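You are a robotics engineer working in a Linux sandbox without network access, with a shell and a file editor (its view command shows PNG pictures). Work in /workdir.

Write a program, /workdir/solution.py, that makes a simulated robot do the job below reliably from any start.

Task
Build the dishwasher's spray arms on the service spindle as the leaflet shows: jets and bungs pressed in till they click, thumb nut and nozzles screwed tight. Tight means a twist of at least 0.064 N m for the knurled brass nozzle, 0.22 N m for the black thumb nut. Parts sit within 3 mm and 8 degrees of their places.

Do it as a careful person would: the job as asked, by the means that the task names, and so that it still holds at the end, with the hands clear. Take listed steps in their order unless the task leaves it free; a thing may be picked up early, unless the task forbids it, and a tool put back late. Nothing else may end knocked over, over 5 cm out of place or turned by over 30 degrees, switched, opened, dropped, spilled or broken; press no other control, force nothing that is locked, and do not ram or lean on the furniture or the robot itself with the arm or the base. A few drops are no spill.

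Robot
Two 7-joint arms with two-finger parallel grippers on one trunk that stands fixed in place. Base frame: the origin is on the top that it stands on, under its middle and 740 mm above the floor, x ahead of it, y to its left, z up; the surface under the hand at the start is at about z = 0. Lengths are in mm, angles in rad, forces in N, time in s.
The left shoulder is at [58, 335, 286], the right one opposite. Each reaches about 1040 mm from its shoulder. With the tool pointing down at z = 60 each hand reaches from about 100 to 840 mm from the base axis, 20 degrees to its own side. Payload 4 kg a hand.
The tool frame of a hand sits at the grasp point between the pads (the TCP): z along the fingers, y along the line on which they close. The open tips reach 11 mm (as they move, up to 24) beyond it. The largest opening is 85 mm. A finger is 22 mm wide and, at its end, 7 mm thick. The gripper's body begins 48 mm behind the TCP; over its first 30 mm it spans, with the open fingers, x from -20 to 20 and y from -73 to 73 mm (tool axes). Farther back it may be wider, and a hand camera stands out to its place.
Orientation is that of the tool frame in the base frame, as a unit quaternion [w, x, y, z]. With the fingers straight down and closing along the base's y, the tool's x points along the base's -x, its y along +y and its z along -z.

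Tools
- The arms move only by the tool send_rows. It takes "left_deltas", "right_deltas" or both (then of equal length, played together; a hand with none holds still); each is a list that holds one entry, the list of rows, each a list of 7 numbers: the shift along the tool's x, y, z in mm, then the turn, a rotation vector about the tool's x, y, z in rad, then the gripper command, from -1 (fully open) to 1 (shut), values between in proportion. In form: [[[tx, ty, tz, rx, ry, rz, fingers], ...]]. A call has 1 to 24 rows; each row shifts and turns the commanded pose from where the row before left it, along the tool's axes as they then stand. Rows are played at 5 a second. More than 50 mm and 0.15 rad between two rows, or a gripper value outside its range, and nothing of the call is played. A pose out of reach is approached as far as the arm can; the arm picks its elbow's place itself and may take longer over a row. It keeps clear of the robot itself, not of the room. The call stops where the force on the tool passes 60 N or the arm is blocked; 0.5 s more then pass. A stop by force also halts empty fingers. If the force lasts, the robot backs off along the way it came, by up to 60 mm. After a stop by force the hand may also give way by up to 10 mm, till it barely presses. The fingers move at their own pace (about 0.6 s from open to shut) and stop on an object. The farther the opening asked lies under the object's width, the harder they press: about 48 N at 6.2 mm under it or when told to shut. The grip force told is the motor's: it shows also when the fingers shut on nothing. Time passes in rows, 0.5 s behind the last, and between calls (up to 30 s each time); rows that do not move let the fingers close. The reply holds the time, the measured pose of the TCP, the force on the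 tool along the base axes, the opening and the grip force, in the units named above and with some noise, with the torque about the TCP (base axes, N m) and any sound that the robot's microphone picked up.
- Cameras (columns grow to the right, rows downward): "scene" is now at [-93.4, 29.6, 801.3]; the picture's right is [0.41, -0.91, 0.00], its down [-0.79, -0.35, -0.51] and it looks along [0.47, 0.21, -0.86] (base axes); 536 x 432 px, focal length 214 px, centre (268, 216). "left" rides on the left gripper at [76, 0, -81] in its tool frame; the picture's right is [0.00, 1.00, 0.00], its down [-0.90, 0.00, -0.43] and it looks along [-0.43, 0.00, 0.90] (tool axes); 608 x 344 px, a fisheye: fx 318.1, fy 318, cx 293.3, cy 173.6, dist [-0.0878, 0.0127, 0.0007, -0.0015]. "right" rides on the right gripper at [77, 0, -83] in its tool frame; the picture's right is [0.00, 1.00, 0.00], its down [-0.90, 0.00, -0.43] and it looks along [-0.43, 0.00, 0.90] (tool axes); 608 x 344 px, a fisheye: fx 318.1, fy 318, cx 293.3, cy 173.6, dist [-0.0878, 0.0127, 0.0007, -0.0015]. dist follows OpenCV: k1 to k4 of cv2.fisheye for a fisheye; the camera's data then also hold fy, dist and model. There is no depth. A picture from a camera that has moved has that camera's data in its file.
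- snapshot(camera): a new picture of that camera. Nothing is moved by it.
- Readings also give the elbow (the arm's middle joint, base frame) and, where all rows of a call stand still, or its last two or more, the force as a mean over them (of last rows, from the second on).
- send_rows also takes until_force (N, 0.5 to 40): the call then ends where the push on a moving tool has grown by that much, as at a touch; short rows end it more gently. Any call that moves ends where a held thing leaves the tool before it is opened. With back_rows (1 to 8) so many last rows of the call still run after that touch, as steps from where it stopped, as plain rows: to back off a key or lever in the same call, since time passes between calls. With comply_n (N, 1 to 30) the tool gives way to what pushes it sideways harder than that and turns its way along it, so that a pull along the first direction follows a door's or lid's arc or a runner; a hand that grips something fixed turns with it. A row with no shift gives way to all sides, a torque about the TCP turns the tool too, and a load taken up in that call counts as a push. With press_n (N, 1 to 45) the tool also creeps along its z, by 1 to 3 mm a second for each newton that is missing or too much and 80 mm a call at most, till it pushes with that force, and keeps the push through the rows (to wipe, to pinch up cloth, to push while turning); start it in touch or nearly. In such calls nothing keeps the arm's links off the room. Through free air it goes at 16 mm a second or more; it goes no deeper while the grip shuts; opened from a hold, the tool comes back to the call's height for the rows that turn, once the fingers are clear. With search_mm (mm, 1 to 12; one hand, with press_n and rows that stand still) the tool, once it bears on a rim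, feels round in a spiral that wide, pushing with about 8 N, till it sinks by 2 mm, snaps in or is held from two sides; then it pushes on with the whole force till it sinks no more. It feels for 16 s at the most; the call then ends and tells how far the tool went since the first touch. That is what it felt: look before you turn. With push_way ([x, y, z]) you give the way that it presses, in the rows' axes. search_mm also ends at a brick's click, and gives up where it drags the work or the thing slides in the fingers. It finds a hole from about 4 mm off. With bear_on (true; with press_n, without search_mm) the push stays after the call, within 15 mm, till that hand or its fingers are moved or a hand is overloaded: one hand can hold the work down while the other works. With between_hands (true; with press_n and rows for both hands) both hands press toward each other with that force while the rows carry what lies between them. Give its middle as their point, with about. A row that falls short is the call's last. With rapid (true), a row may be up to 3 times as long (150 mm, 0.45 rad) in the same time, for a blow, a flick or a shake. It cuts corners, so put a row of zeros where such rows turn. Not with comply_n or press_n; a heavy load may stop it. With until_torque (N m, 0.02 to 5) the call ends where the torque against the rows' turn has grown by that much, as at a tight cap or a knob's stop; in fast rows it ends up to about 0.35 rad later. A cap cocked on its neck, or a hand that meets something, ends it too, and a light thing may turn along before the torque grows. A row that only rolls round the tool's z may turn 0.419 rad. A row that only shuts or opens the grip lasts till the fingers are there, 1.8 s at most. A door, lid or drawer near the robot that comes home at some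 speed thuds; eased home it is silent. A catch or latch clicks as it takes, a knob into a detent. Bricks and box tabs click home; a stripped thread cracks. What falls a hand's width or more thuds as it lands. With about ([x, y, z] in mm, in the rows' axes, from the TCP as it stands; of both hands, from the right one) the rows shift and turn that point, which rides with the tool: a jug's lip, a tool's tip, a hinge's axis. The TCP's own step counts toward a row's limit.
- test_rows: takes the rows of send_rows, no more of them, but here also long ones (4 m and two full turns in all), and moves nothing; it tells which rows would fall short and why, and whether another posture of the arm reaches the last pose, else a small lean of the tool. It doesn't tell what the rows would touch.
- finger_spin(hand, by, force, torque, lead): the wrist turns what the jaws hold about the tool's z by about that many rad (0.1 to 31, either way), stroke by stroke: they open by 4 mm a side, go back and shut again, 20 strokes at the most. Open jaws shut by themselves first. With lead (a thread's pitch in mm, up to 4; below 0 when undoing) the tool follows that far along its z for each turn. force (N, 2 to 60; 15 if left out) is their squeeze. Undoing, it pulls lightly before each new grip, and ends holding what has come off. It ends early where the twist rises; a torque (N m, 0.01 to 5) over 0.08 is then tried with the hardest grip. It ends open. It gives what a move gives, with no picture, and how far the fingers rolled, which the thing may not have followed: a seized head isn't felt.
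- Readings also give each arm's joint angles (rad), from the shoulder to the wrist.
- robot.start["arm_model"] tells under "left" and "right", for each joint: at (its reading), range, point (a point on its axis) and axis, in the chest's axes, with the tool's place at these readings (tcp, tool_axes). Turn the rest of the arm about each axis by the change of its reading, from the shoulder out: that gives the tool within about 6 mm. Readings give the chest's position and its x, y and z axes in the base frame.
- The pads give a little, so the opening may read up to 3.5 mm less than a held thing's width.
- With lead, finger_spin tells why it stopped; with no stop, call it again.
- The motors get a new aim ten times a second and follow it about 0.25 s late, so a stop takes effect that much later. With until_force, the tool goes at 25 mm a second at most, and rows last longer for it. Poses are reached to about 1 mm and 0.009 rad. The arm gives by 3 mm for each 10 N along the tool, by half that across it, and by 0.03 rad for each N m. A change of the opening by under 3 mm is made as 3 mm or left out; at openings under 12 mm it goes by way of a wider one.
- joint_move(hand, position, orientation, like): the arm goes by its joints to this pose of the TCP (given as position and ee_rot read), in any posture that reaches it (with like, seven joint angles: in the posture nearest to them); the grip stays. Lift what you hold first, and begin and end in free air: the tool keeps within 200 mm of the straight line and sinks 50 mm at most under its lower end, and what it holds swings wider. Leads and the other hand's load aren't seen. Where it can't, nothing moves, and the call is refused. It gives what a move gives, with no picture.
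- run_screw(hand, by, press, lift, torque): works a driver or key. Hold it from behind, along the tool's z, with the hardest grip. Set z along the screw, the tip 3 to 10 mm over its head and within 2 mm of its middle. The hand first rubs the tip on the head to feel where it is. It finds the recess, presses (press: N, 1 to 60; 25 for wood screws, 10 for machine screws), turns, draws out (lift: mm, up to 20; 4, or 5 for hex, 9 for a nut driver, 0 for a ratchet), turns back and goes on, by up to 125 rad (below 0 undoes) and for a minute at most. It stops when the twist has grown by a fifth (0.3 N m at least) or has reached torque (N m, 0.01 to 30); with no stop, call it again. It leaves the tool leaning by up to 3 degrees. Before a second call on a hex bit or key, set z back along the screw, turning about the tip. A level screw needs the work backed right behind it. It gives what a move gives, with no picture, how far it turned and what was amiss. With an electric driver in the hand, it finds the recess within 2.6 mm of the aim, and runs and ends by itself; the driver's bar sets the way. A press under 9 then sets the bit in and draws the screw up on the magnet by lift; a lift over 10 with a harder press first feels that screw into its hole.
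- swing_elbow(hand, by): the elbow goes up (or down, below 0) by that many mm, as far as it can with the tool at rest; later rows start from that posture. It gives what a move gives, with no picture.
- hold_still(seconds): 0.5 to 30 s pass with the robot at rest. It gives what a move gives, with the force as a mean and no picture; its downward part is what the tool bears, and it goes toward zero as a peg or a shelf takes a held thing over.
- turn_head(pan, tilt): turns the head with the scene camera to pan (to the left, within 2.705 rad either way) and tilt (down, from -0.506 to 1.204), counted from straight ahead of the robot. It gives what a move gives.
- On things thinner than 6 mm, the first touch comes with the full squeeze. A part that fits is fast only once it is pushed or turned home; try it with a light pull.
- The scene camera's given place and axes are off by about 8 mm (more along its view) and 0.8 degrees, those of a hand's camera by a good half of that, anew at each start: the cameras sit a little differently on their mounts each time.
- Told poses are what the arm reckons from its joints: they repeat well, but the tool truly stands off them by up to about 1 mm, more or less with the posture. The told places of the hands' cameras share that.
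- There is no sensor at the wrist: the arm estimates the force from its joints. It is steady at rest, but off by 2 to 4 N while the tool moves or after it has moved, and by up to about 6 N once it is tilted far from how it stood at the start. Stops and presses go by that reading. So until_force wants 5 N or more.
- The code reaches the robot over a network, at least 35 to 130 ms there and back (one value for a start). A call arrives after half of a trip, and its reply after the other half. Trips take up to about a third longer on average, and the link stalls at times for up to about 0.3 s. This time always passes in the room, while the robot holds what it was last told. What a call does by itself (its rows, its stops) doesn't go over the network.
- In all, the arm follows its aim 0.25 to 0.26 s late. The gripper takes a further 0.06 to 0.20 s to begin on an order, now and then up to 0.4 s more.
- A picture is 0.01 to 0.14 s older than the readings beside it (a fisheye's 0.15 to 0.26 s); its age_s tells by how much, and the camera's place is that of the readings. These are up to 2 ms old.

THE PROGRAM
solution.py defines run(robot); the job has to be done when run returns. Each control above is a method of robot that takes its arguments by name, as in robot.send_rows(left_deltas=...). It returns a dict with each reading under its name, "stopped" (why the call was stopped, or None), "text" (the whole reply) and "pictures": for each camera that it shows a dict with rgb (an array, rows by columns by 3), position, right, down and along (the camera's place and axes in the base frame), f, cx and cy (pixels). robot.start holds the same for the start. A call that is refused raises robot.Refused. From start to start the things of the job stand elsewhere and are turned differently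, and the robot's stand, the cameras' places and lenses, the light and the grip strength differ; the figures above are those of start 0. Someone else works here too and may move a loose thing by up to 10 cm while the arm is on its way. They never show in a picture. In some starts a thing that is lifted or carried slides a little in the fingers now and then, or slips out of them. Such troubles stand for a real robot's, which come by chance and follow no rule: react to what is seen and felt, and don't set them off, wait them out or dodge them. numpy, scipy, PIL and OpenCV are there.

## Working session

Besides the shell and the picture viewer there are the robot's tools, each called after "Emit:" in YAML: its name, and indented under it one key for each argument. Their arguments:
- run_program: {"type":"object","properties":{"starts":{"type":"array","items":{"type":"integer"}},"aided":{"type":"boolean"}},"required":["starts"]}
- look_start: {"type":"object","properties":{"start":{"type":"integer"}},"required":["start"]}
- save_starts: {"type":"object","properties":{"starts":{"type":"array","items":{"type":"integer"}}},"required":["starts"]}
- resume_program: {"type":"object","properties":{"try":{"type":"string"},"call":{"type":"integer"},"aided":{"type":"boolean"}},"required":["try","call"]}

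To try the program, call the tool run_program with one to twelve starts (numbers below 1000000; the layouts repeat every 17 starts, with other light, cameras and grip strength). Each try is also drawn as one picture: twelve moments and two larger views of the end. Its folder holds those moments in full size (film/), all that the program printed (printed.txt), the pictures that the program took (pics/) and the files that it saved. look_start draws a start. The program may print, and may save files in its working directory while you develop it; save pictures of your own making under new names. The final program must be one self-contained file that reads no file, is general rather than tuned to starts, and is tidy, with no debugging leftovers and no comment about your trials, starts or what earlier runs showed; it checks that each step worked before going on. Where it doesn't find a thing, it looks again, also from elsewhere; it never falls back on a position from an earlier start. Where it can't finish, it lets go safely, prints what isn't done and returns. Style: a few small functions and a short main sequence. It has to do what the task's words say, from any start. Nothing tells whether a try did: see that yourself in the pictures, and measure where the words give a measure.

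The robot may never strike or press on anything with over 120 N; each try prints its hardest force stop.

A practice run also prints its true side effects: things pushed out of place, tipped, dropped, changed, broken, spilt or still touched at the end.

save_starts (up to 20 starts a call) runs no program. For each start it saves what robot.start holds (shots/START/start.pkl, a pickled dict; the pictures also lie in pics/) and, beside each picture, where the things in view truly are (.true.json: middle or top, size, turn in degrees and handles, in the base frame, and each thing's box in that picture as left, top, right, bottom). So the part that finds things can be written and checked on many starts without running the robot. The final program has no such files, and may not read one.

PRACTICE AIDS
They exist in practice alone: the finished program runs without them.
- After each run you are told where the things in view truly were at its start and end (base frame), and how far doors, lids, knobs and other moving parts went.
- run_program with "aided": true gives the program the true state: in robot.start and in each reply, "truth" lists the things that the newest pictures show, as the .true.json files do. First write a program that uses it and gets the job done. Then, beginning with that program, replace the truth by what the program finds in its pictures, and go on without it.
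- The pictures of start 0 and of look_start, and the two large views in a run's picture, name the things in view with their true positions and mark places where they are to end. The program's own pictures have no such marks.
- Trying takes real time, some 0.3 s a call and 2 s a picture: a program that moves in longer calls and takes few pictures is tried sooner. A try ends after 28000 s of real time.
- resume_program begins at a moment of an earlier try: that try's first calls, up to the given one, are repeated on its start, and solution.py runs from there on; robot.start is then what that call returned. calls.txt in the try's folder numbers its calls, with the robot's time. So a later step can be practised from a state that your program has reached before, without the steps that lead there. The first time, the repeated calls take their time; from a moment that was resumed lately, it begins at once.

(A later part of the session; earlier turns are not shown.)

```bash
cd /workdir; cat src/f_*.py src/g_*.py
```

```text
# ---------------------------------------------------------------- planning

TRAVEL = 155    # the height of the finger tips on their way from one place to the next
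HOVER = 45      # how far above a grip the hand looks at the thing
STANDOFF = 130  # how far from a held thing the other hand begins to reach for it
SKIM = 1.3      # the finger tips' distance from what a thing lies on
SIDES = np.eye(4), turn("z", 180)   # the two ways round of a grip


@dataclass
class Grip:
    pose: np.ndarray    # of the tool in the thing's frame
    width: float
    cost: float = 0
    entry: float = 0    # how far the hand comes in from the side, to reach under something
    lays: bool = False  # it serves to lay a part down that stands on its head
    give: float = 0     # how much narrower the thing may get by turning between the fingers

    @property
    def free_foot(self):
        """How far the thing's foot stands out below the fingers."""
        return apply(self.pose, [[x, 0, reach(self.width)] for x in (-PAD, PAD)])[:, 2].min()


@dataclass
class Descent:
    """How an arm brings its hand straight down to a pose."""
    arm: Arm
    pose: np.ndarray
    top: np.ndarray
    joints: np.ndarray
    opening: float
    cost: float
    aside: np.ndarray   # from the pose to where the hand comes down


def cheapest(options):
    return min(filter(None, options), key=lambda option: option.cost, default=None)


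def pinch(width, tilt, x, z):
    """The tool leaning by tilt from z towards x, with the lower corner of the finger tips at (x, z)."""
    return shift(x, 0, z) @ turn("y", tilt) @ DOWN @ shift(PAD, 0, -reach(width))


def aliases(kind, pose):
    """The poses in which a thing looks the same."""
    if stance(kind, pose) or not kind.round:
        return [pose @ turn("z", a) for a in range(0, 360, 10 if kind.round else 180)]
    return [pose] if len(kind.pieces) > 1 else [pose, pose @ turned_over(kind)]


def upright_grip(kind):
    return Grip(pinch(kind.width, 0, PAD, kind.hold), kind.width)


def building_grips(kind, up):
    """Grips that leave the foot of a part in some stance free."""
    width = kind.width
    if not kind.round:
        return [Grip(pinch(width, tilt, x + PAD, kind.hold), width, abs(x) / 60 + abs(tilt) / 40)
                for tilt, x in product((0, 20, 35), (-70, -40, -25, 25, 40, 70)) if up == 1]
    if up == 1:
        return [upright_grip(kind)] + [
            Grip(pinch(width, tilt, x, kind.hold) @ side, width, tilt / 50)
            for (tilt, x), side in product(((18, 7), (32, 4), (45, 3)), SIDES)]
    return [Grip(pinch(width, tilt, 2 * PAD * np.cos(np.radians(tilt)) - width / 2 + SKIM, z), width, 0.5 * (z < 8))
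            for tilt, z in ((58, 5.5), (65, 5.5), (69, 8.5), (74, 8.5), (80, 8.5)) if up == 0]


def standing_grips(kind, end, height):
    """Grips from above and from ever farther aside, at a height over the end that a round part stands on."""
    slants = (0, PAD, 0), (32, 4, 25), (45, 3, 50), (58, 0, 50), (70, -2, 50)
    return [Grip(end @ pinch(kind.width, tilt, x, height) @ side, kind.width, 2 + tilt / 50, entry)
            for (tilt, x, entry), side in product(slants, SIDES)]


def roll_of(pose):
    """How far a spray arm is rolled about its length."""
    return np.degrees(np.arctan2(abs(pose[2, 1]), pose[2, 2]))


def rolled_grips(kind, pose):
    """Grips from straight above on a spray arm that does not lie on its underside."""
    attitude, aslant = settled(kind, "x", roll_of(pose)), leans(kind, pose)
    _, width, height = np.ptp(apply(attitude, kind.pieces[0]), axis=0)
    tips, give = (3, width - kind.height) if aslant else (height - 12, 0)
    return [Grip(inv(attitude) @ pinch(width, 0, x + PAD, tips) @ side, width, abs(x) / 30, give=give)
            for x, side in product((20, -20, 40, -40, 70, -70, 85, -85), SIDES)]


def moving_grips(kind, pose):
    """Grips that only serve to take a part somewhere else."""
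    up = stance(kind, pose)
    if not kind.round:
        return building_grips(kind, up) or rolled_grips(kind, pose)
    if up == 1:
        return building_grips(kind, up) + standing_grips(kind, np.eye(4), kind.height / 2)
    if up == -1:
        laying = pinch(kind.width, 135, SKIM - kind.width / 2, kind.height - 17)
        grips = [Grip(laying @ side, kind.width, lays=True) for side in SIDES]
        return grips + standing_grips(kind, turned_over(kind), 5)
    corners, grips = np.vstack(kind.pieces), []
    slants = (0, 11), (0, 16), (10, 9), (15, 16), (20, 6), (30, 4), (40, 2), (55, 0), (68, -2), (78, -3)
    for a, (tilt, x), side in product(range(0, 360, 15), slants, SIDES):
        ground = shift(-kind.width / 2, 0, 0.55 * kind.height) @ turn("y", 90) @ turn("z", a)
        across = apply(inv(ground), corners)[:, 1]
        width = np.ptp(across)
        for roll in (0, 12, -12) if tilt < 20 else (0,):
            axle = ground @ shift(0, across.min() + width / 2, kind.width / 2) @ turn("x", roll)
            grips.append(Grip(axle @ pinch(width, tilt, x, SKIM + abs(roll) / 3 - kind.width / 2) @ side, width,
                              tilt / 50 + (x > PAD) / 2 + abs(roll) / 10 + 1.5 * (a % 90 > 0) + 0.7 * (a % 180 > 0),
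                              entry=50 * (tilt > 50)))
    return grips


def alike(a, b):
    """Tells whether two tool poses put the fingers in about the same place."""
    return np.linalg.norm((a - b)[:3, 3]) < 6 and a[:3, 2] @ b[:3, 2] > 0.99 and abs(a[:3, 1] @ b[:3, 1]) > 0.98


def descent(scene, arm, pose, grip, thing=None, near=None):
    """How an arm gets its fingers round a thing for a grip at a pose, in a posture near some joint angles, or None."""
    near = arm.joints if near is None else near
    gap, aside = partial(scene.gap, skip=thing), unit(pose[:3, 2] * [-1, -1, 0]) * grip.entry
    foot = shift(*aside) @ pose
    top = shift(z=max(TRAVEL - apply(pose, UP * reach(grip.width))[2], 60)) @ foot
    way = [top, shift(z=HOVER) @ foot, pose]
    if not np.isfinite(arm.posture(way, near)[1]):
        return None
    for spare in (14, 7) if grip.width else (0,):
        hand = hand_balls(round(grip.width + spare))
        if gap(carried([shift(*aside * i / 5) @ pose for i in range(5 if grip.entry else 1)], hand)) < 0.2:
            continue
        room = gap(carried([shift(z=h) @ foot for h in (4, 12, 25, 45, 70, 100)], hand))
        if room > (4 if spare > 7 else 1.2):
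            joints, effort = arm.posture(way, near, gap)
            cost = grip.cost + effort + 0.4 * max(5 - room, 0) + 0.4 * (spare == 7) + scene.whim()
            cost += 2 * sum(alike(pose, miss) for miss in scene.misses)
            return None if joints is None else Descent(arm, pose, top, joints, grip.width + spare, cost, aside)
    return None


def descent_to(scene, arm, grip, kind, pose, thing=None, near=None):
    """The best descent that puts a grip on a thing at a pose."""
    return cheapest(descent(scene, arm, alias @ grip.pose, grip, thing, near) for alias in aliases(kind, pose))


@dataclass
class Carry:
    thing: Thing
    grip: Grip
    take: Descent
    leave: Descent

    @property
    def cost(self):
        return self.take.cost + self.leave.cost + 0.7 * self.take.arm.parked


def seatings(scene, seat, up):
    """For a part in some stance: the grips with which it can be seated, each with its descent."""
    options = [(grip, descent_to(scene, arm, grip, seat.kind, seat.pose(scene.stand, seat.lowest(grip))))
               for arm, grip in product(scene.ready, building_grips(seat.kind, up))]
    return sorted((option for option in options if option[1]), key=lambda option: option[1].cost)


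def best_carry(scene, thing, pose, options):
    """The best way to take a thing from a pose to its seat, or None."""
    best = None
    for grip, leave in options:
        if best is None or leave.cost + grip.cost < best.cost:
            take = descent_to(scene, leave.arm, grip, thing.kind, pose, thing, leave.joints)
            best = cheapest([best, take and Carry(thing, grip, take, leave)])
    return best


def plan_building(scene, seat, things):
    """The best way to take one of some things straight to a seat, or None."""
    stances = {thing: stance(seat.kind, thing.pose) for thing in things if not leans(seat.kind, thing.pose)}
    options = {up: seatings(scene, seat, up) for up in set(stances.values())}
    return cheapest(best_carry(scene, thing, thing.pose, options[up]) for thing, up in stances.items())


def free_grounds(scene, arm, thing):
    """For each free place on the bench, roomy ones first, the ways in which a thing could be turned there."""
    kind, y = thing.kind, scene.stand.middle[1]
    places = np.array(list(product(range(180 if kind.round else 120, 521, 30), y + np.arange(-390, 391, 30), [0])))
    effort = (np.abs(np.linalg.norm((places - arm.shoulder)[:, :2], axis=1) - 430)
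              + 0.4 * np.linalg.norm(places - thing.middle, axis=1))
    headings = range(0, 360, 360 if kind.round and stance(kind, thing.pose) == 1 else 30)
    for x_spare, y_spare in (40, 40), (10, 25):
        x_half, y_half = kind.span + x_spare, (kind.span if kind.round else kind.width / 2) + y_spare
        footprint = fill((-x_half, x_half), (-y_half, y_half), (3, 19), 8)
        for place in places[effort.argsort()]:
            grounds = [shift(*place) @ turn("z", a) for a in headings]
            grounds = [ground for ground in grounds if scene.gap(carried(ground, footprint), thing) > 2]
            if grounds:
                yield grounds


def leaving_attitudes(kind, pose, grip):
    """How a part is let go, and how it is taken up later; a spray arm on its edge is leant till it falls flat."""
    up = stance(kind, pose)
    if not kind.round:
        return settled(kind, "x", roll_of(pose) if leans(kind, pose) else 45 * (up == 0)), np.eye(4)
    if up == 0 or grip.lays:
        return [settled(kind, "y", -90)] * 2
    return np.eye(4) if up == 1 else turned_over(kind), np.eye(4)


def counter_grip(kind, grip):
    """The other hand's grip on a spray arm, from its other face."""
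    return turn("z", 180) @ turned_over(kind) @ grip


def plan_leaving(scene, take, thing, grip, seat):
    """The best descent that leaves a thing on the free bench, such that it can be taken from there to a seat.

    A spray arm that lies upside down is left there by the other hand.
    """
    kind, arm, near = thing.kind, take.arm, take.joints
    if stance(kind, thing.pose) == -1 and not kind.round:
        arm, near, grip = scene.other(arm), None, replace(grip, pose=counter_grip(kind, grip.pose))
    first, later = leaving_attitudes(kind, thing.pose, grip)
    options = seatings(scene, seat, stance(kind, later))
    places = list(islice(free_grounds(scene, arm, thing), 90))
    for grounds in places[::max(len(places) // 30, 1)]:
        leaves = []
        for ground in grounds:
            leave = descent_to(scene, arm, grip, kind, ground @ first, thing, near)
            onward = leave and best_carry(scene, thing, ground @ later, options)
            if onward:
                leave.cost += onward.cost
                leaves.append(leave)
        if leaves:
            return cheapest(leaves)
    return None


def plan_meeting(scene, giver, taker, across):
    """Where one hand holds its load out to the other, which comes in from across: both tool poses and postures."""
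    gap, plans = partial(scene.gap, skip=giver.load), []
    for x, y, z, a, roll in product((300, 400, 500), (0, 120, -120), (200, 280, 360), (0, 30, -30), range(0, 360, 90)):
        pose = shift(x, y, z) @ turn("z", a) @ turn("x", 90 * np.sign(giver.shoulder[1])) @ turn("z", roll)
        ways = [pose, pose @ shift(z=-STANDOFF)], [pose @ across @ shift(z=-STANDOFF), pose @ across]
        if min(gap(carried(way, bulk(arm))) for way, arm in zip(ways, (giver, taker))) > 20:
            first, effort = giver.posture(ways[0], giver.joints, gap)
            second, more = taker.posture(ways[1], taker.joints, gap)
            plans.append((effort + more + z / 100 + scene.whim(), (pose, first), (ways[1][0], second)))
    cost, *plan = min(plans, key=lambda plan: plan[0], default=[np.inf])
    if not np.isfinite(cost):
        raise Setback("the hands find no place to meet")
    return plan


def plan_moving(scene, thing, seat):
    """A way to move a thing to where it is easier to take, or None."""
    takes = []
    for grip in sorted(moving_grips(thing.kind, thing.pose), key=lambda grip: grip.cost):
        if len(takes) > 3 and grip.cost > min(cost for cost, _, _ in takes):
            break
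        for arm in scene.ready:
            take = descent_to(scene, arm, grip, thing.kind, thing.pose, thing)
            if take:
                takes.append((take.cost + 0.7 * arm.parked, grip, take))
    for _, grip, take in sorted(takes, key=lambda option: option[0])[:4]:
        leave = plan_leaving(scene, take, thing, replace(grip, entry=0), seat)
        if leave:
            return Carry(thing, grip, take, leave)
    return None


# ---------------------------------------------------------------- looking

OVERVIEW = [(340, 380, 0), (300, 700, 45), (560, 640, 30), (640, 330, 0), (580, 40, -20), (330, 60, -45)]
STOCK = {BIG_BLOCK: 1, SMALL_BLOCK: 1, WASH_ARM: 1, RINSE_ARM: 1,
         JET: 6, BUNG: 2, NOZZLE: 2, RING: 1, SLEEVE: 1, NUT: 1}


def look(arm):
    time.sleep(0.3)     # pictures lag behind the arm
    return View(arm, arm.robot.snapshot(camera=arm.side)["pictures"][arm.side])


def camera_over(point, height, side, lean=0):
    """Tool poses from which the hand's camera sees a point from a side, from above or leaning down to it."""
    over = shift(*point[:2]) @ turn("z", side) @ turn("y", lean) @ shift(z=height)
    return [over @ turn("y", tilt) @ shift(45) @ CAMERA_AHEAD for tilt in (0, -15, 15)]


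def overview(scene, arm):
    """Pictures of the bench before one arm, from above all that may stand on it."""
    views, mirror = [], np.sign(arm.shoulder[1])
    for x, y, a in OVERVIEW:
        if not scene.stand or abs(y * mirror - scene.stand.middle[1]) < 600:
            if scene.visit(arm, [shift(x, y * mirror, TALLEST + 55) @ turn("z", a * mirror) @ CAMERA_AHEAD]):
                views.append(look(arm))
    return views


def find_stand(scene, views):
    for spot in spots(PLATE, views, 0.6):
        pose, score = identify(PLATE, views, spot, [])
        if score > 0.3:
            ahead = heading(pose[:, 0]) + 180 * (pose[0, 0] < 0)
            scene.stand = Thing(PLATE, shift(*pose[:2, 3]) @ turn("z", ahead), loose=False)
            return scene.things.append(scene.stand)


def calibrate(scene, arm, views):
    """Learns how the camera sits on the hand from the stand's outline; returns the pictures that can be trusted."""
    stand, close = scene.stand, []
    out = unit((stand.middle - arm.shoulder) * [1, 1, 0])
    for side, height in ((135, 190), (45, 230), (-45, 190), (-135, 230)):
        if any(scene.visit(arm, camera_over(stand.middle - out * back, height, heading(out) + side))
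               for back in (0, 90, 170)):
            close.append(look(arm))
    if len(close) < 3:
        return []
    shares = {view: view.share(PLATE.colour) for view in views + close}
    pose = fit(PLATE, stand.pose, shares, (12, 8, 5, 3, 2, 1.5, 1.5), 0.02 if scene.ready else 50, 0.01, 0.01, arm)
    if match(PLATE, pose, shares) < 0.5:
        return []
    stand.pose = pose
    scene.ready.append(arm)
    return views + close


def survey(scene):
    """Finds the stand, the parts, and what else is in the way."""
    views = []
    for arm in scene.arms:
        arm.nudge(UP * max(TALLEST + 55 - arm.pose[2, 3], 0), 40)
    for arm in scene.arms:
        if not scene.stand or np.linalg.norm((scene.stand.middle - arm.shoulder)[:2]) < 830:
            scene.use(arm)
            wide = overview(scene, arm)
            if not scene.stand:
                find_stand(scene, wide)
            if scene.stand:
                scene.set_clutter(clutter(views + wide, scene.things))
                views += calibrate(scene, arm, wide)
    if not scene.ready:
        raise Setback("the stand is not to be seen")
    scene.set_clutter(clutter(views, scene.things))
    for view in views:
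        view.hide(scene.fixtures)
    for kind, count in STOCK.items():
        scene.things += detect(scene, kind, count, views, scene.stand.middle, np.inf)
    scene.set_clutter(clutter(views, scene.things))
    for kind, count in STOCK.items():
        if kind.hold:
            scene.lost += [Thing(kind, scene.stand.pose)] * (count - sum(thing.kind is kind for thing in scene.things))


def glance(scene, point, side, lean):
    """A picture of a place on the bench, by whichever arm gets there."""
    for arm in sorted(scene.ready, key=lambda arm: np.linalg.norm(point - arm.shoulder) + 300 * arm.parked):
        out = unit((point - arm.shoulder) * [1, 1, 0])
        scene.use(arm)
        arm.asked = FULL
        for height, along in product((200, 280), (0, 90, -90, 170)):
            if scene.visit(arm, camera_over(point + out * along, height, side + (0 if lean else heading(out)), lean)):
                arm.fingers(FULL)
                return [look(arm)]
    return []


def lookalikes(scene, kind):
    """The solids of known things that the colour does not tell from a kind."""
    return [s for thing in scene.things for s in thing.solids
            if thing.kind.colour == kind.colour or kind.colour == "grey" and thing.kind.colour in COLOURLESS]


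def seek(scene, lost):
    """Looks for a lost thing: near its last place, under the spray arms, and all over the bench."""
    kind, near = lost.kind, lost.middle
    looks = [(np.array([x, scene.stand.middle[1] + y, 0]), (60, -60), 0)
             for x, y in product((210, 450), range(-400, 401, 200))]
    looks += [(apply(scene.stand.pose @ SPINDLE, [0, y, 0]), (155, 205), 40) for y in (70, -70)]
    looks.sort(key=lambda item: np.linalg.norm(item[0] - near))
    found = []
    for place, sides, lean in [(near * [1, 1, 0], (60, -60), 0), *looks]:
        views = [view for side in sides for view in glance(scene, place, side + 10 * scene.whim(), lean)]
        views += lost.views
        for view in views:
            view.hide(scene.fixtures + lookalikes(scene, kind))
        for middle, far in (near, 15), (place, 110 if lean else 190):
            found += detect(scene, kind, 1, views, middle, far)
        if any(thing.score > 0.7 for thing in found):
            break
    if not found:
        raise Setback(f"a {kind.name} is not to be found")
    thing = max(found, key=lambda thing: thing.score)
    thing.sure = np.linalg.norm(thing.middle - near) < 3
    scene.things.append(thing)
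    scene.set_clutter(scene.heights * ~(covered(thing) & (scene.heights < 60)))


def close_look(scene, arm, thing):
    """Mends a thing's pose by a picture from just above it; returns the move that the hand's aim needs."""
    kind, before, view = thing.kind, thing.pose, look(arm)
    view.hide(scene.fixtures)
    close, views = {view: view.share(kind.colour)}, (*thing.views, view)
    if len(edges(view, close[view], kind, before, 1)[0]) < 20 or view.drowns(kind.colour, thing.middle):
        return np.eye(4)
    pose = fit(kind, before, close, (6, 4, 2, 1.5))
    there = match(kind, pose, close) > 0.45
    if kind.round:
        there = there and (thing.sure or not lies_otherwise(scene, kind, pose, views))
        spin = Rotation.align_vectors([pose[:3, 2]], [before[:3, 2]])[0].as_matrix()
        pose = frame(apply(pose, kind.middle), spin) @ shift(*-thing.middle) @ before
    else:
        pose = fit(kind, pose, clearest(views, kind.colour, thing.middle, 6) or close, (6, 3, 1.5))
    if there and np.linalg.norm(apply(pose, kind.middle) - thing.middle) < (5 if kind.round else 3):
        thing.pose = pose
    elif not thing.sure:
        thing.gone, thing.views = True, (view,)
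        raise Setback(f"the {kind.name} does not lie as it did")
    return thing.pose @ inv(before)


def lies_otherwise(scene, kind, pose, views):
    """Tells whether the pictures favour another attitude for a round part."""
    other, score = identify(kind, views, (*apply(pose, kind.middle)[:2], 0), scene.things)
    if other is None or len(views) < 2:
        return False
    tilt = angle(other[:3, 2], pose[:3, 2])
    if tilt > 150:
        return len(kind.pieces) > 1 and (abs(pose[2, 2]) < 0.5 or kind is NUT)
    return tilt > 15 and score > match(kind, pose, clearest(views, kind.colour, pose[:3, 3])) + 0.03


def has_slid(scene, arm):
    """Tells by a picture whether a small coloured part has slid along the finger pads."""
    view, kind = look(arm), arm.load.kind
    view.seen[:] = 1
    view.hide([s for thing in scene.things if thing.kind is kind and not thing.loose for s in thing.solids])
    share = ramp(view.share(kind.colour), 0, 0.3) * view.seen + (1 - view.seen) / 2
    slides, steps = np.arange(-12, 13), np.arange(-14, 15, 2)
    scores = np.zeros(len(slides))
    for i, slide in enumerate(slides):
        points, pixels, ways = outline(view, kind, arm.pose @ shift(slide) @ inv(arm.grip))
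        between = np.abs(apply(inv(arm.pose), points)[:, 1]) < kind.width / 4
        lines = pixels[between, None] + ways[between, None] * steps[:, None]
        scores[i] = np.mean(-np.sign(steps) * sample(share, lines))
    return scores.max() > scores[np.abs(slides) <= 3].max() + 0.05
```

```bash
cd /workdir; cat src/h_*.py; cat build.sh mk.sh tmp/sb.py; cat tmp/tail5.py | cut -c1-220
```

```text
# ---------------------------------------------------------------- handling

def come_over(scene, way, height):
    """Brings the hand to a height above the end of a descent."""
    arm = way.arm
    scene.use(arm)
    depth = scene.leeway(arm, way.top) if arm.load else 0
    if not scene.travel(arm, shift(z=-depth) @ way.top, arm.raised(way.joints, -depth) if depth else way.joints):
        raise Setback(f"no free way for the {arm.side} arm")
    if not arm.load:
        arm.asked = way.opening
    if not arm.glide(shift(*way.aside + UP * height) @ way.pose, 25):
        raise Setback("something is in the hand's way")


def rise(arm, height=TRAVEL):
    """Takes the hand up into free air, the way that it came."""
    if arm.way_out is not None:
        pose, arm.way_out = arm.way_out, None
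        arm.glide(shift(z=2) @ pose, 5)
    tips = apply(arm.pose, UP * reach(arm.opening))[2]
    if tips < height - 5:
        arm.nudge(UP * 12, 6)
        arm.nudge(UP * max(height - tips - 12, 0), 25)


def reach_round(arm, pose, aside):
    """Brings the open fingers round a thing; tells whether they got there."""
    if arm.lower(shift(*aside) @ pose) > 4.5:
        return False
    if arm.reply["stopped"]:
        arm.nudge(UP)
    if aside.any():
        arm.way_out = shift(*aside) @ pose
        arm.glide(pose, 4, until_force=8)
    return np.linalg.norm((arm.pose - pose)[:3, 3]) < 5


def take(scene, carry):
    way, thing, grip = carry.take, carry.thing, carry.grip
    arm = way.arm
    come_over(scene, way, HOVER)
    pose = way.pose if grip.give else close_look(scene, arm, thing) @ way.pose
    thing.views, thing.sure, thing.gone = (), False, True
    arm.glide(shift(*way.aside + UP * (thing.kind.height + 6)) @ pose, 15)
    least = 0.8 * min(thing.kind.width, grip.width - grip.give)
    if not (reach_round(arm, pose, way.aside) and arm.close_on(grip.width, least)):
        scene.misses.append(pose)
        arm.fingers(way.opening)
        raise Setback(f"the fingers missed the {thing.kind.name}")
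    if not thing.kind.round:
        arm.fingers(0)
    arm.load_up(thing, grip.pose, way)
    thing.gone = False
    rise(arm, TRAVEL - scene.leeway(arm, way.top))


def let_go(arm, opening):
    if arm.load:
        arm.unload()
    arm.fingers(opening)
    rise(arm)


def hand_over(scene, carry):
    """Passes a spray arm from one hand to the other, which turns it over."""
    giver, taker, thing, width = carry.take.arm, carry.leave.arm, carry.thing, carry.grip.width
    grip = counter_grip(thing.kind, giver.grip)
    offer, wait = plan_meeting(scene, giver, taker, inv(giver.grip) @ grip)
    offered = scene.travel(giver, *offer)
    thing.pose, thing.gone = giver.pose @ inv(giver.grip), True
    if not (offered and scene.travel(taker, *wait)):
        raise Setback("the hands find no way to each other")
    taker.fingers(width + 20)
    caught = taker.glide(thing.pose @ grip, 10, until_force=12) and taker.close_on(width, 0.8 * width)
    if caught:
        taker.fingers(0)
        taker.load_up(giver.unload(), grip, carry.leave)
    free = giver if caught else taker
    free.fingers(width + 20)
    free.glide(free.pose @ shift(z=-STANDOFF), 15)
    if not caught:
        raise Setback(f"the other hand missed the {thing.kind.name}")


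def put_down(scene, leave):
    """Leaves the held thing on the bench."""
    arm, thing = leave.arm, leave.arm.load
    come_over(scene, leave, 18)
    pose = shift(*leave.aside) @ leave.pose
    arm.lower(shift(z=-1) @ pose)
    if abs(pose[2, 1]) > 0.5:
        arm.way_out, thing.gone = arm.pose @ shift(z=-25), True
    let_go(arm, leave.opening)
    thing.pose = pose @ inv(arm.grip)


def feel_in(arm, goal):
    """Feels for the hole that the held part bears beside, and sets it straight again; tells whether it went in."""
    sank = "sank" in (arm.press(12, search_mm=7)["stopped"] or "")
    if angle(arm.pose[:3, 1], goal[:3, 1]) + angle(arm.pose[:3, 2], goal[:3, 2]) > 1.5:
        arm.glide(shift(*((arm.pose - goal) @ inv(arm.grip))[:3, 3]) @ goal)
    return sank


def wiggle(arm):
    """Turns a spray arm to and fro on the spindle; tells whether it dropped between the stand's cheeks."""
    pivot, height = apply(inv(arm.grip), [0, 0, 0]), arm.pose[2, 3]
    for degrees in (1, -2, 3.5, -5):
        rows = [[0, 0, 0, *np.radians(degrees) / 8 * arm.pose[2, :3]]] * 8
        arm.press(6, rows, about=pivot.tolist())
        if height - arm.pose[2, 3] > 3:
            return True
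    return False


def work_down(arm, seat, goal, depth, above):
    """Brings a part from so far above a goal down to it, so deep below the rim, feeling its way wherever it catches."""
    limit = min(depth - 4, 5)
    while above > limit:
        found = feel_in(arm, goal) or (not seat.kind.round and 5 < arm.pose[2, 3] - goal[2, 3] < 18 and wiggle(arm))
        before, above = above, arm.lower(shift(z=goal[2, 3] - 2 - arm.pose[2, 3]) @ arm.pose) - 2
        limit = min(depth - (0 if found else 2), 5)
        if above > max(limit, before - 5):
            raise Setback(f"the {seat.kind.name} does not go down")


def regrip(seat):
    """Has a part put back and taken anew, unless that was done twice already."""
    if seat.slides < 2:
        seat.slides += 1
        raise Setback(f"the {seat.kind.name} has slid in the fingers")


def bring_in(scene, carry, seat):
    """Takes the held part onto the spindle or into its hole."""
    arm, goal, depth = carry.leave.arm, carry.leave.pose, seat.rim - seat.lowest(carry.grip)
    come_over(scene, carry.leave, depth + 10)
    if seat.in_arm and has_slid(scene, arm):
        regrip(seat)
    arm.fingers(0)
    above = arm.lower(shift(z=-2) @ goal) - 2
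    if above > depth + 4.5:
        regrip(seat)
    work_down(arm, seat, goal, depth, above)


def fell_in(carry):
    """Feels whether a part that slipped out right over its seat has landed there."""
    way, width = carry.leave, carry.grip.width
    arm = way.arm
    if not carry.thing.gone or np.linalg.norm((arm.pose - way.pose)[:2, 3]) > 10:
        return False
    arm.fingers(way.opening)
    there = arm.glide(shift(z=arm.pose[2, 3] - way.pose[2, 3]) @ way.pose) and arm.lower(way.pose) < 3
    there = there and arm.close_on(width, width - 2.5)
    arm.fingers(way.opening)
    return there


def insert(scene, carry, seat):
    """Leaves the held part on the spindle or in its hole."""
    seat.clicks, seat.turned = scene.clicks, 0
    try:
        bring_in(scene, carry, seat)
    except Setback:
        if not fell_in(carry):
            raise
    seat.part, carry.thing.loose, carry.thing.gone = carry.thing, False, False
    let_go(carry.leave.arm, carry.leave.opening)
    seat.part.pose = seat.pose(scene.stand, seat.rest)


def descent_on(scene, part, grip, sweep=0):
    """The best descent on a seated part; with sweep, the hand needs room to turn by so much either way."""
    ways = [descent(scene, arm, alias @ grip.pose, grip, part)
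            for arm, alias in product(scene.ready, aliases(part.kind, part.pose))]
    for way in filter(None, ways):
        way.cost += 0.7 * way.arm.parked
        if sweep:
            swept = [way.pose @ turn("z", a) for a in np.linspace(-sweep, sweep, sweep // 8)]
            way.cost += max(4 - scene.gap(carried(swept, hand_balls(round(way.opening))), part), 0)
    if not any(ways):
        raise Setback(f"no hand gets at the {part.kind.name}")
    return cheapest(ways)


def clear_seat(scene, seat):
    """Picks up a part that has missed its seat, if it still lies there, to be put back on the bench."""
    kind, part, grip = seat.kind, seat.part, upright_grip(seat.kind)
    seat.part, part.loose, part.gone = None, True, True
    empty_hands(scene)
    way = descent_on(scene, part, replace(grip, width=kind.width + 22))
    arm, leave = way.arm, plan_leaving(scene, way, part, grip, seat)
    come_over(scene, way, kind.height + 4)
    if leave and arm.lower(way.pose) < 3 and arm.close_on(2 * kind.span, 0.6 * kind.width):
        arm.load_up(part, grip.pose, leave)
    else:
        arm.fingers(way.opening)


def press_home(scene, seat):
    """Presses on a part's head with shut fingers till it clicks."""
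    way = descent_on(scene, seat.part, Grip(pinch(0, 0, PAD, seat.kind.height), 0))
    arm = way.arm
    come_over(scene, way, 10)
    if abs(arm.lower(shift(z=-6) @ way.pose) - 5.5) > 4.5 and scene.clicks == seat.clicks:
        raise Misplaced(f"the {seat.kind.name} does not stand in its hole")
    for force in (25, 35, 45):
        if scene.clicks == seat.clicks or force == 25:
            arm.press(force, np.zeros((8, 6)))
    for _ in range(6):
        if scene.clicks == seat.clicks and arm.force[2] < 53:
            arm.nudge(arm.force * [0.1, 0.1, 0] - UP * 1.5, 0.8)
    rise(arm)
    if scene.clicks == seat.clicks:
        raise Setback(f"the {seat.kind.name} does not click")


def screw_tight(scene, seat):
    """Turns a part down its thread till the twist rises."""
    kind = seat.kind
    way = descent_on(scene, seat.part, upright_grip(kind), 180)
    arm, whole = way.arm, 2 * np.pi * (seat.rest - seat.home) / seat.lead
    come_over(scene, way, kind.height + 4)
    if arm.lower(way.pose) > 3:
        raise Misplaced(f"the {kind.name} stands askew")
    arm.fingers(0)
    if not -3 < arm.opening - kind.width < 1.2:
        arm.fingers(way.opening)
        raise Misplaced(f"the {kind.name} is not on its thread")
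    tight, limit = False, seat.turned + 1.4 * whole
    for _ in range(8):
        if not tight and seat.turned < limit:
            reply = arm.do("finger_spin", hand=arm.side, by=25, force=15, lead=seat.lead, torque=seat.twist)
            rolled = reply.get("fingers rolled", 0)
            seat.turned += rolled
            tight = "twist" in (reply["stopped"] or "") and rolled < 2
    arm.fingers(way.opening)
    rise(arm)
    if not tight and seat.turned > 2.5 * whole:
        raise Misplaced(f"the {kind.name} does not take its thread")
    if not tight or seat.turned < 0.7 * whole:
        raise Setback(f"the {kind.name} does not screw tight")


# ---------------------------------------------------------------- the job

TRIES = 12


def move_aside(scene, things, seat):
    """Takes one of some things to the free bench, if need be from closer and closer to the clutter."""
    for margin, thing in product((CELL / 2, 0, -CELL / 2, -CELL), things):
        scene.margin = margin
        carry = plan_moving(scene, thing, seat)
        scene.margin = CELL / 2
        if carry:
            take(scene, carry)
            thing.gone = leans(thing.kind, thing.pose)
            if carry.leave.arm is not carry.take.arm:
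                hand_over(scene, carry)
            return put_down(scene, carry.leave)
    for thing in things:
        thing.gone, thing.views = True, ()
    raise Setback(f"no hand gets at the {seat.kind.name}")


def empty_hands(scene):
    """Lifts the hands into free air, and puts back what they hold."""
    for arm in scene.arms:
        rise(arm)
        if arm.load:
            thing = arm.load
            put_down(scene, arm.origin)
            thing.gone = True


def recover(scene):
    """Gets the hands empty and finds again what has gone astray."""
    empty_hands(scene)
    scene.lost += [thing for thing in scene.things if thing.gone]
    scene.things = [thing for thing in scene.things if not thing.gone]
    while scene.lost:
        seek(scene, scene.lost[0])
        scene.lost.pop(0)


def persist(scene, seat, step):
    """Does a step, and after a setback tries it again."""
    for scene.setbacks in range(TRIES):
        try:
            recover(scene)
            return step(scene, seat)
        except Setback as setback:
            if scene.setbacks == TRIES - 1:
                raise
            print(f"Trying again, as {setback}.")


def clear_stand(scene, seat):
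    """Moves the parts of a kind off the stand, before the spray arms cover them."""
    for thing in list(scene.things):
        if thing.loose and thing.kind is seat.kind and scene.stand.inside(thing.middle) > 0:
            move_aside(scene, [thing], seat)


def fit_part(scene, seat):
    for _ in range(3):
        if seat.part is None:
            things = [thing for thing in scene.things if thing.loose and thing.kind is seat.kind]
            carry = plan_building(scene, seat, things)
            if carry:
                take(scene, carry)
                insert(scene, carry, seat)
            else:
                move_aside(scene, things, seat)
                recover(scene)
    if seat.part is None:
        raise Setback(f"the {seat.kind.name} cannot be brought to its place")
    try:
        if seat.home < seat.rest:
            (screw_tight if seat.lead else press_home)(scene, seat)
    except Misplaced:
        clear_seat(scene, seat)
        raise
    seat.part.pose = seat.pose(scene.stand, seat.home)


def withdraw(scene):
    """Lets go of all and draws the hands back."""
    with suppress(Setback):
        empty_hands(scene)
    for arm in scene.arms:
        with suppress(Setback):
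            if arm.load:
                arm.lower(shift(z=-arm.pose[2, 3]) @ arm.pose)
                let_go(arm, arm.opening + 14)
            scene.park(arm)


def run(robot):
    scene, todo = Scene([Arm(robot, "left"), Arm(robot, "right")]), leaflet()
    try:
        survey(scene)
        for seat in {seat.kind: seat for seat in todo}.values():
            persist(scene, seat, clear_stand)
        while todo:
            persist(scene, todo[0], fit_part)
            todo.pop(0)
    except Setback as setback:
        print(f"Stopped, as {setback}. Not done:", ", ".join(seat.kind.name for seat in todo))
    withdraw(scene)
cat /workdir/src/[a-z]_*.py > /workdir/sol.py
sh /workdir/build.sh; cat /workdir/sol.py /workdir/dev.py > /workdir/solution.py; python3 -m pyflakes /workdir/sol.py 2>/dev/null; python3 -c "import ast;ast.parse(open('/workdir/solution.py').read())"
import glob
def sub(old,new,n=1):
    hits=[p for p in sorted(glob.glob('/workdir/src/*.py')) if old in open(p).read()]
    assert len(hits)==1 and open(hits[0]).read().count(old)==n,(old,hits)
    s=open(hits[0]).read(); open(hits[0],'w').write(s.replace(old,new))

# ======== practice harness ========
def _part(robot):
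    import base64, zlib
    d = _pk.loads(zlib.decompress(base64.b64decode('eJztnQ+UFMWdxwdd4miCmRfNZS68aKsE1z+YETHO3epOoy/2eH1zDELC+OdkdnFkwAXmdiFZCMoQMRmSfbrk0Kzo040+c/vuPZPNqbBq4nAJKIlcjiMkgiYGQXMYFURyZgPKXte/7uqZ7unumf4zTRffmqVnprr619WfqfpV
    scene = _S['scene'] = Scene([Arm(robot, "left"), Arm(robot, "right")])
    kinds = {k.name: k for k in [PLATE, *STOCK]}
    scene.things = [Thing(kinds[n], np.array(p), l) for n, p, l in d['things']]
    scene.stand = scene.things[0]; scene.ready = [scene.arms[0]]; scene.arms[0].lens = np.array(d['lens']['left'])
    scene.set_clutter(np.array(d['heights'], float))
    for t in scene.things:
        if t.kind is RINSE_ARM: t.gone, t.pose = True, shift(0, 150, 100) @ t.pose
    try:
        for seat in leaflet()[11:]: persist(scene, seat, fit_part)
    except Setback as e: print('Stopped %s' % e)
    withdraw(scene)
_run = _part
```

```bash
cd /workdir; cat tmp/m1.py; cat tmp/m2.py; cat tmp/rp.py; ls -t tmp | head -30; ls runs | tail -14
```

```text
# which resting places on the plate have a grip? m1.py run kind built n
from rp import *
run,kn,nb,N=sys.argv[1],sys.argv[2],int(sys.argv[3]),int(sys.argv[4]); kind=globals()[kn]
def scene_of(run,nb):
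    f=f'/workdir/tmp/sc_{run}.pkl'
    if not os.path.exists(f):
        sc,_,_=replay(run); pickle.dump(([(t.kind.name,t.pose,t.loose) for t in sc.things],sc.heights,[a.side for a in sc.ready]),open(f,'wb'))
    th_,H,rd=pickle.load(open(f,'rb')); K={k.name:k for k in [PLATE,*STOCK]}
    sc=Scene([Arm(R,'left'),Arm(R,'right')]); sc.things=[Thing(K[n],p,l) for n,p,l in th_]; sc.stand=sc.things[0]; sc.set_clutter(H); sc.ready=[a for a in sc.arms if a.side in rd]
    for a in sc.arms: park(sc,a)
    built(sc,nb); sc.things=[t for t in sc.things if not (t.loose and sc.stand.inside(t.middle)>-20)]
    return sc
def has_take(sc,t):
    return any(descent_to(sc,a,g,t.kind,t.pose,t) for g in sorted(moving_grips(t.kind,t.pose),key=lambda g:g.cost) for a in sc.ready)
if __name__=='__main__':
    sc=scene_of(run,nb); rng=np.random.default_rng(1); S=sc.stand.pose@SPINDLE; out=[]
    while len(out)<N:
        x,y,a=rng.uniform(-48,83),rng.uniform(-160,160),rng.uniform(0,360)
        t=Thing(kind,S@shift(x,y,8)@turn('z',a)@settled(kind,'y',-90))
        if clearance(carried(t.pose,kind.balls),sc.fixtures)<0: continue
        sc.things.append(t); ok=has_take(sc,t); sc.things.pop(); out.append((x,y,a,ok))
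        pickle.dump(out,open(f'/workdir/tmp/map_{run}_{kn}.pkl','wb'))
    print(run,kn,'graspable',np.mean([o[3] for o in out]))
import pickle,sys,cv2,numpy as np
ims=[]
for f in sys.argv[1:]:
    o=pickle.load(open(f,'rb')); im=np.full((460,1020,3),255,np.uint8); P=lambda x,y:(int(510-3*y),int(280-3*x))
    for a,b in [((-50,-162),(85,162)),((-19,-162),(19,162)),((61,-18.5),(73,18.5)),((-23,124),(23,136)),((-23,-124),(23,-136))]: cv2.rectangle(im,P(*a),P(*b),(90,90,90),1)
    cv2.circle(im,P(0,0),66,(90,90,90),1)
    for x,y,a,ok in o: cv2.circle(im,P(x,y),5,{1:(0,170,0),0:(0,0,255),2:(255,120,0)}[int(ok)],-1)
    cv2.putText(im,'%s n=%d ok %.2f'%(f,len(o),np.mean([q[3]>0 for q in o])),(10,18),0,.55,(0,0,0),1); ims.append(im)
cv2.imwrite('/workdir/tmp/a.png',np.vstack(ims))
# rebuilds views and the surveyed scene from the pics/ folder of a run without dev logging
import sys,json,glob,re; sys.path.insert(0,'/workdir'); sys.path.insert(0,'/workdir/tmp')
from off import *
from p1 import park,setq,R
CAM=frame([76,0,-82],np.transpose([[0,1,0],[-.9,0,-.43],[-.43,0,.9]]))
def replay(run,tsurvey=None):
    calls=[l.split() for l in open(f'/workdir/runs/{run}/calls.txt')]
    snaps=[(int(c[0]),float(c[1])) for c in calls if c[3]=='snapshot']
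    fs=sorted((f for f in glob.glob(f'/workdir/runs/{run}/pics/*.json') if not f.split('/')[-1].startswith('000')),key=lambda f:int(f.split('/')[-1].split('_')[0]))
    stubs={k:Stub(k) for k in('left','right')}; meta={}
    for (n,t),f in zip(snaps,fs): meta[int(f.split('/')[-1].split('_')[0])]=(n,t,f,json.load(open(f)))
    def view(k):
        n,t,f,j=meta[k]; a=stubs[f.split('_')[-1][:-5]]; pic=dict(j,rgb=cv2.imread(f[:-4]+'png')[:,:,::-1].copy())
        a.pose=frame(j['position'],np.transpose([j[x] for x in('right','down','along')]))@inv(CAM); a.opening=85 if j['position'][2]>172 else 41
        v=View(a,pic); v.rgb=pic['rgb']; v.k=k; v.t=t; return v
    ks=[]
    for k in meta:
        if meta[k][3]['position'][2]<200: break
        ks.append(k)
    V=[view(k) for k in ks]
    arms=[Arm(R,'left'),Arm(R,'right')]; sc=Scene(arms); find_stand(sc,[v for v in V if v.mount[2,3]>400])
    for a in arms:
        mine=[v for v in V if v.arm.side==a.side]
        if len(mine)>3:
            sc.stand.pose=fit(PLATE,sc.stand.pose,{v:v.share('grey') for v in mine},(12,8,5,3,2,1.5,1.5),.02 if sc.ready else 50,.01,.01,stubs[a.side]); sc.ready.append(a)
    sc.set_clutter(clutter(V,sc.things))
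    for v in V: v.hide(sc.fixtures)
    for kind,count in STOCK.items(): sc.things+=detect(sc,kind,count,V,sc.stand.middle,np.inf)
    sc.set_clutter(clutter(V,sc.things))
    return sc,view,meta
def built(sc,upto):
    for seat in leaflet()[:upto]:
        t=next(t for t in sc.things if t.kind is seat.kind and t.loose); t.loose=False; t.pose=seat.pose(sc.stand,seat.home)
def th(t): return '%s %s tilt %.1f roll %.1f pitch %.1f hd %.1f score %.2f'%(t.kind.name,t.middle,angle(t.pose[:3,2],UP),np.degrees(np.arctan2(t.pose[2,1],t.pose[2,2])),np.degrees(np.arcsin(t.pose[2,0])),heading(t.pose[:3,0]),t.score)
d1a.txt
d_048_start166.png
d1b.txt
d_048_start163.png
sc_048_start166.pkl
sc_048_start163.pkl
d_048_start158.png
d_048_start167.png
sc_048_start158.pkl
sc_048_start167.pkl
d_048_start160.png
d_048_start162.png
d1.py
sb.py
a.png
m2.py
m1a.txt
map_048_start160_BUNG.pkl
m1b.txt
map_048_start162_NOZZLE.pkl
sc_048_start160.pkl
sc_048_start162.pkl
m1.py
rp.py
r8.py
snaps.py
src_048
solution_048.py
v1a.txt
r6.txt
046_start155
047_start145
048_start156
048_start157
048_start158
048_start159
048_start160
048_start161
048_start162
048_start163
048_start164
048_start165
048_start166
048_start167
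```

```bash
cd /workdir; python3 tmp/m2.py tmp/map_048_start160_BUNG.pkl tmp/map_048_start162_NOZZLE.pkl; cat tmp/d1.py; cat tmp/d1a.txt tmp/d1b.txt | head -70
```

```text
# offline: routes of all carries on a surveyed layout; how far they run over the plate, with and without the detour
import sys; run=sys.argv[1]; sys.argv=['',run,'JET','0','0']
from m1 import *
import sol
def over(sc,a,path):
    q=np.vstack([np.linspace(p,r,30) for p,r in zip(path,path[1:])]); P=a.forward(q)[2][:,:3,3]; d=np.linalg.norm(np.diff(P,axis=0),axis=1)
    on=np.array([sc.stand.inside(p)>-15 for p in P[1:]]); return d.sum(),d[on].sum(),np.average(P[1:,2],weights=d),P
im=np.full((700,1100,3),255,np.uint8)
sc=scene_of(run,0); c0=sc.stand.middle; X=lambda p:(int(550-(p[1]-c0[1])),int(300-(p[0]-c0[0])))
cv2.rectangle(im,X(c0+[67,162,0]),X(c0-[67,162,0]),(0,0,0),1); tot=np.zeros((2,3)); n=0
for seat in leaflet():
    things=[t for t in sc.things if t.loose and t.kind is seat.kind]
    if not things: sc.things.append(Thing(seat.kind,seat.pose(sc.stand,seat.home),False)); continue
    c=plan_building(sc,seat,things); t=c.thing if c else things[0]
    if c and seat.kind.round:
        a=c.take.arm; park(sc,sc.other(a)); a.load,a.grip=t,c.grip.pose
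        setq(a,a.raised(c.take.joints,-sc.leeway(a,c.take.top))); g=a.raised(c.leave.joints,-sc.leeway(a,c.leave.top))
        t0=time.time(); new=sc.route(a,g); t0=time.time()-t0; ok=sc.detour(a,a.joints,g) is not None
        sc.detour=lambda *k:None; old=sc.route(a,g); del sc.detour
        o,w=over(sc,a,old),over(sc,a,new); tot+=[o[:3],w[:3]]; n+=1
        print('  %-13s old %3.0f/%3.0f z%3.0f  new %3.0f/%3.0f z%3.0f %s %.1fs'%(seat.kind.name,*o[:3],*w[:3],'' if ok else 'no ik',t0))
        for P,col in (o[3],(200,200,200)),(w[3],(200,60,0)): cv2.polylines(im,[np.array([X(p) for p in P])],False,col,1)
        a.load=None; setq(a,c.leave.joints)
    t.loose=False; t.pose=seat.pose(sc.stand,seat.home)
print(run,'mean old',tot[0]/n,'new',tot[1]/n); cv2.imwrite(f'/workdir/tmp/d_{run}.png',im)
  bearing ring  old 395/188 z117  new 463/ 67 z105  0.0s
  jet           old 332/144 z104  new 456/ 97 z126  0.0s
  jet           old 465/ 81 z104  new 440/ 80 z100  0.0s
  bung          old 277/ 79 z 89  new 352/ 37 z 91  0.0s
  bung          old 447/179 z144  new 447/179 z144  0.2s
  spacer sleeve old 344/200 z123  new 420/ 68 z127  0.0s
  thumb nut     old 312/212 z114  new 371/ 66 z120  0.0s
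  nozzle        old 391/153 z147  new 391/153 z147 no ik 0.2s
048_start160 mean old [370.13 154.45 117.72] new [417.45  93.42 119.97]
  bearing ring  old 327/139 z107  new 381/ 67 z105  0.0s
  jet           old 219/157 z120  new 374/122 z191  0.0s
  jet           old 314/111 z159  new 314/111 z159  0.2s
  jet           old 235/ 90 z125  new 299/ 94 z138  0.1s
  bung          old 182/ 54 z 96  new 194/ 33 z 96  0.0s
  bung          old 609/363 z130  new 755/ 32 z133  0.2s
  spacer sleeve old 203/104 z118  new 210/ 69 z131  0.1s
  thumb nut     old 405/198 z111  new 452/ 66 z121  0.1s
  nozzle        old 311/266 z152  new 311/266 z152 no ik 0.1s
  nozzle        old 405/270 z127  new 405/270 z127  0.3s
048_start158 mean old [321.   175.22 124.49] new [369.52 112.93 135.17]
  jet           old 316/139 z118  new 412/ 84 z131  0.1s
  jet           old 346/217 z154  new 346/217 z154  0.2s
  jet           old 287/ 81 z102  new 287/ 81 z102  0.2s
  jet           old 331/111 z115  new 339/ 84 z111  0.1s
  jet           old 140/ 95 z118  new 215/ 57 z128  0.1s
  bung          old 265/149 z124  new 396/ 32 z 95  0.0s
  spacer sleeve old 191/138 z126  new 260/ 67 z126  0.1s
  thumb nut     old 375/208 z119  new 533/ 71 z113  0.0s
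  nozzle        old 350/241 z153  new 350/241 z153 no ik 0.1s
048_start166 mean old [288.97 153.18 125.39] new [348.86 103.82 123.54]
  bearing ring  old 259/218 z128  new 324/ 67 z119  0.0s
  jet           old 162/139 z133  new 158/133 z131  0.0s
  jet           old 494/116 z108  new 540/ 86 z118  0.1s
  bung          old 196/162 z134  new 386/ 33 z129  0.0s
  bung          old 903/534 z178  new 826/529 z198  0.3s
  spacer sleeve old 313/177 z141  new 548/ 69 z128  0.1s
  thumb nut     old 171/ 77 z148  new 205/ 66 z151  0.0s
048_start162 mean old [356.88 203.32 138.57] new [426.71 140.29 139.18]
  bearing ring  old 235/212 z121  new 408/162 z135  0.0s
  jet           old 299/170 z111  new 446/ 59 z 94  0.0s
  jet           old 542/318 z138  new 600/208 z145  0.1s
  jet           old 335/ 87 z 99  new 413/ 63 z 97  0.0s
  jet           old 548/368 z152  new 495/ 86 z105  0.0s
  jet           old 290/ 65 z104  new 299/ 65 z108  0.0s
  jet           old 258/119 z114  new 399/ 54 z 95  0.0s
  bung          old 140/117 z111  new 311/ 37 z108  0.0s
  bung          old 520/184 z121  new 520/184 z121 no ik 0.0s
  spacer sleeve old 239/ 89 z148  new 227/ 82 z143  0.0s
  thumb nut     old 213/166 z136  new 283/105 z145  0.0s
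  nozzle        old 443/229 z112  new 476/ 22 z133  0.1s
048_start167 mean old [338.48 176.91 122.25] new [406.44  93.8  118.96]
  bearing ring  old 340/201 z112  new 399/ 64 z117  0.0s
  jet           old 220/117 z171  new 220/117 z171  0.1s
  jet           old 315/298 z151  new 315/298 z151  0.2s
  bung          old 254/ 74 z 98  new 361/ 37 z 93  0.0s
  bung          old 616/385 z117  new 701/263 z141  0.2s
  thumb nut     old 119/103 z164  new 140/102 z166  0.0s
  nozzle        old 401/166 z169  new 707/111 z167  0.1s
  nozzle        old 279/222 z159  new 279/222 z159 no ik 0.0s
048_start163 mean old [317.83 195.69 142.55] new [390.26 151.89 145.62]
```

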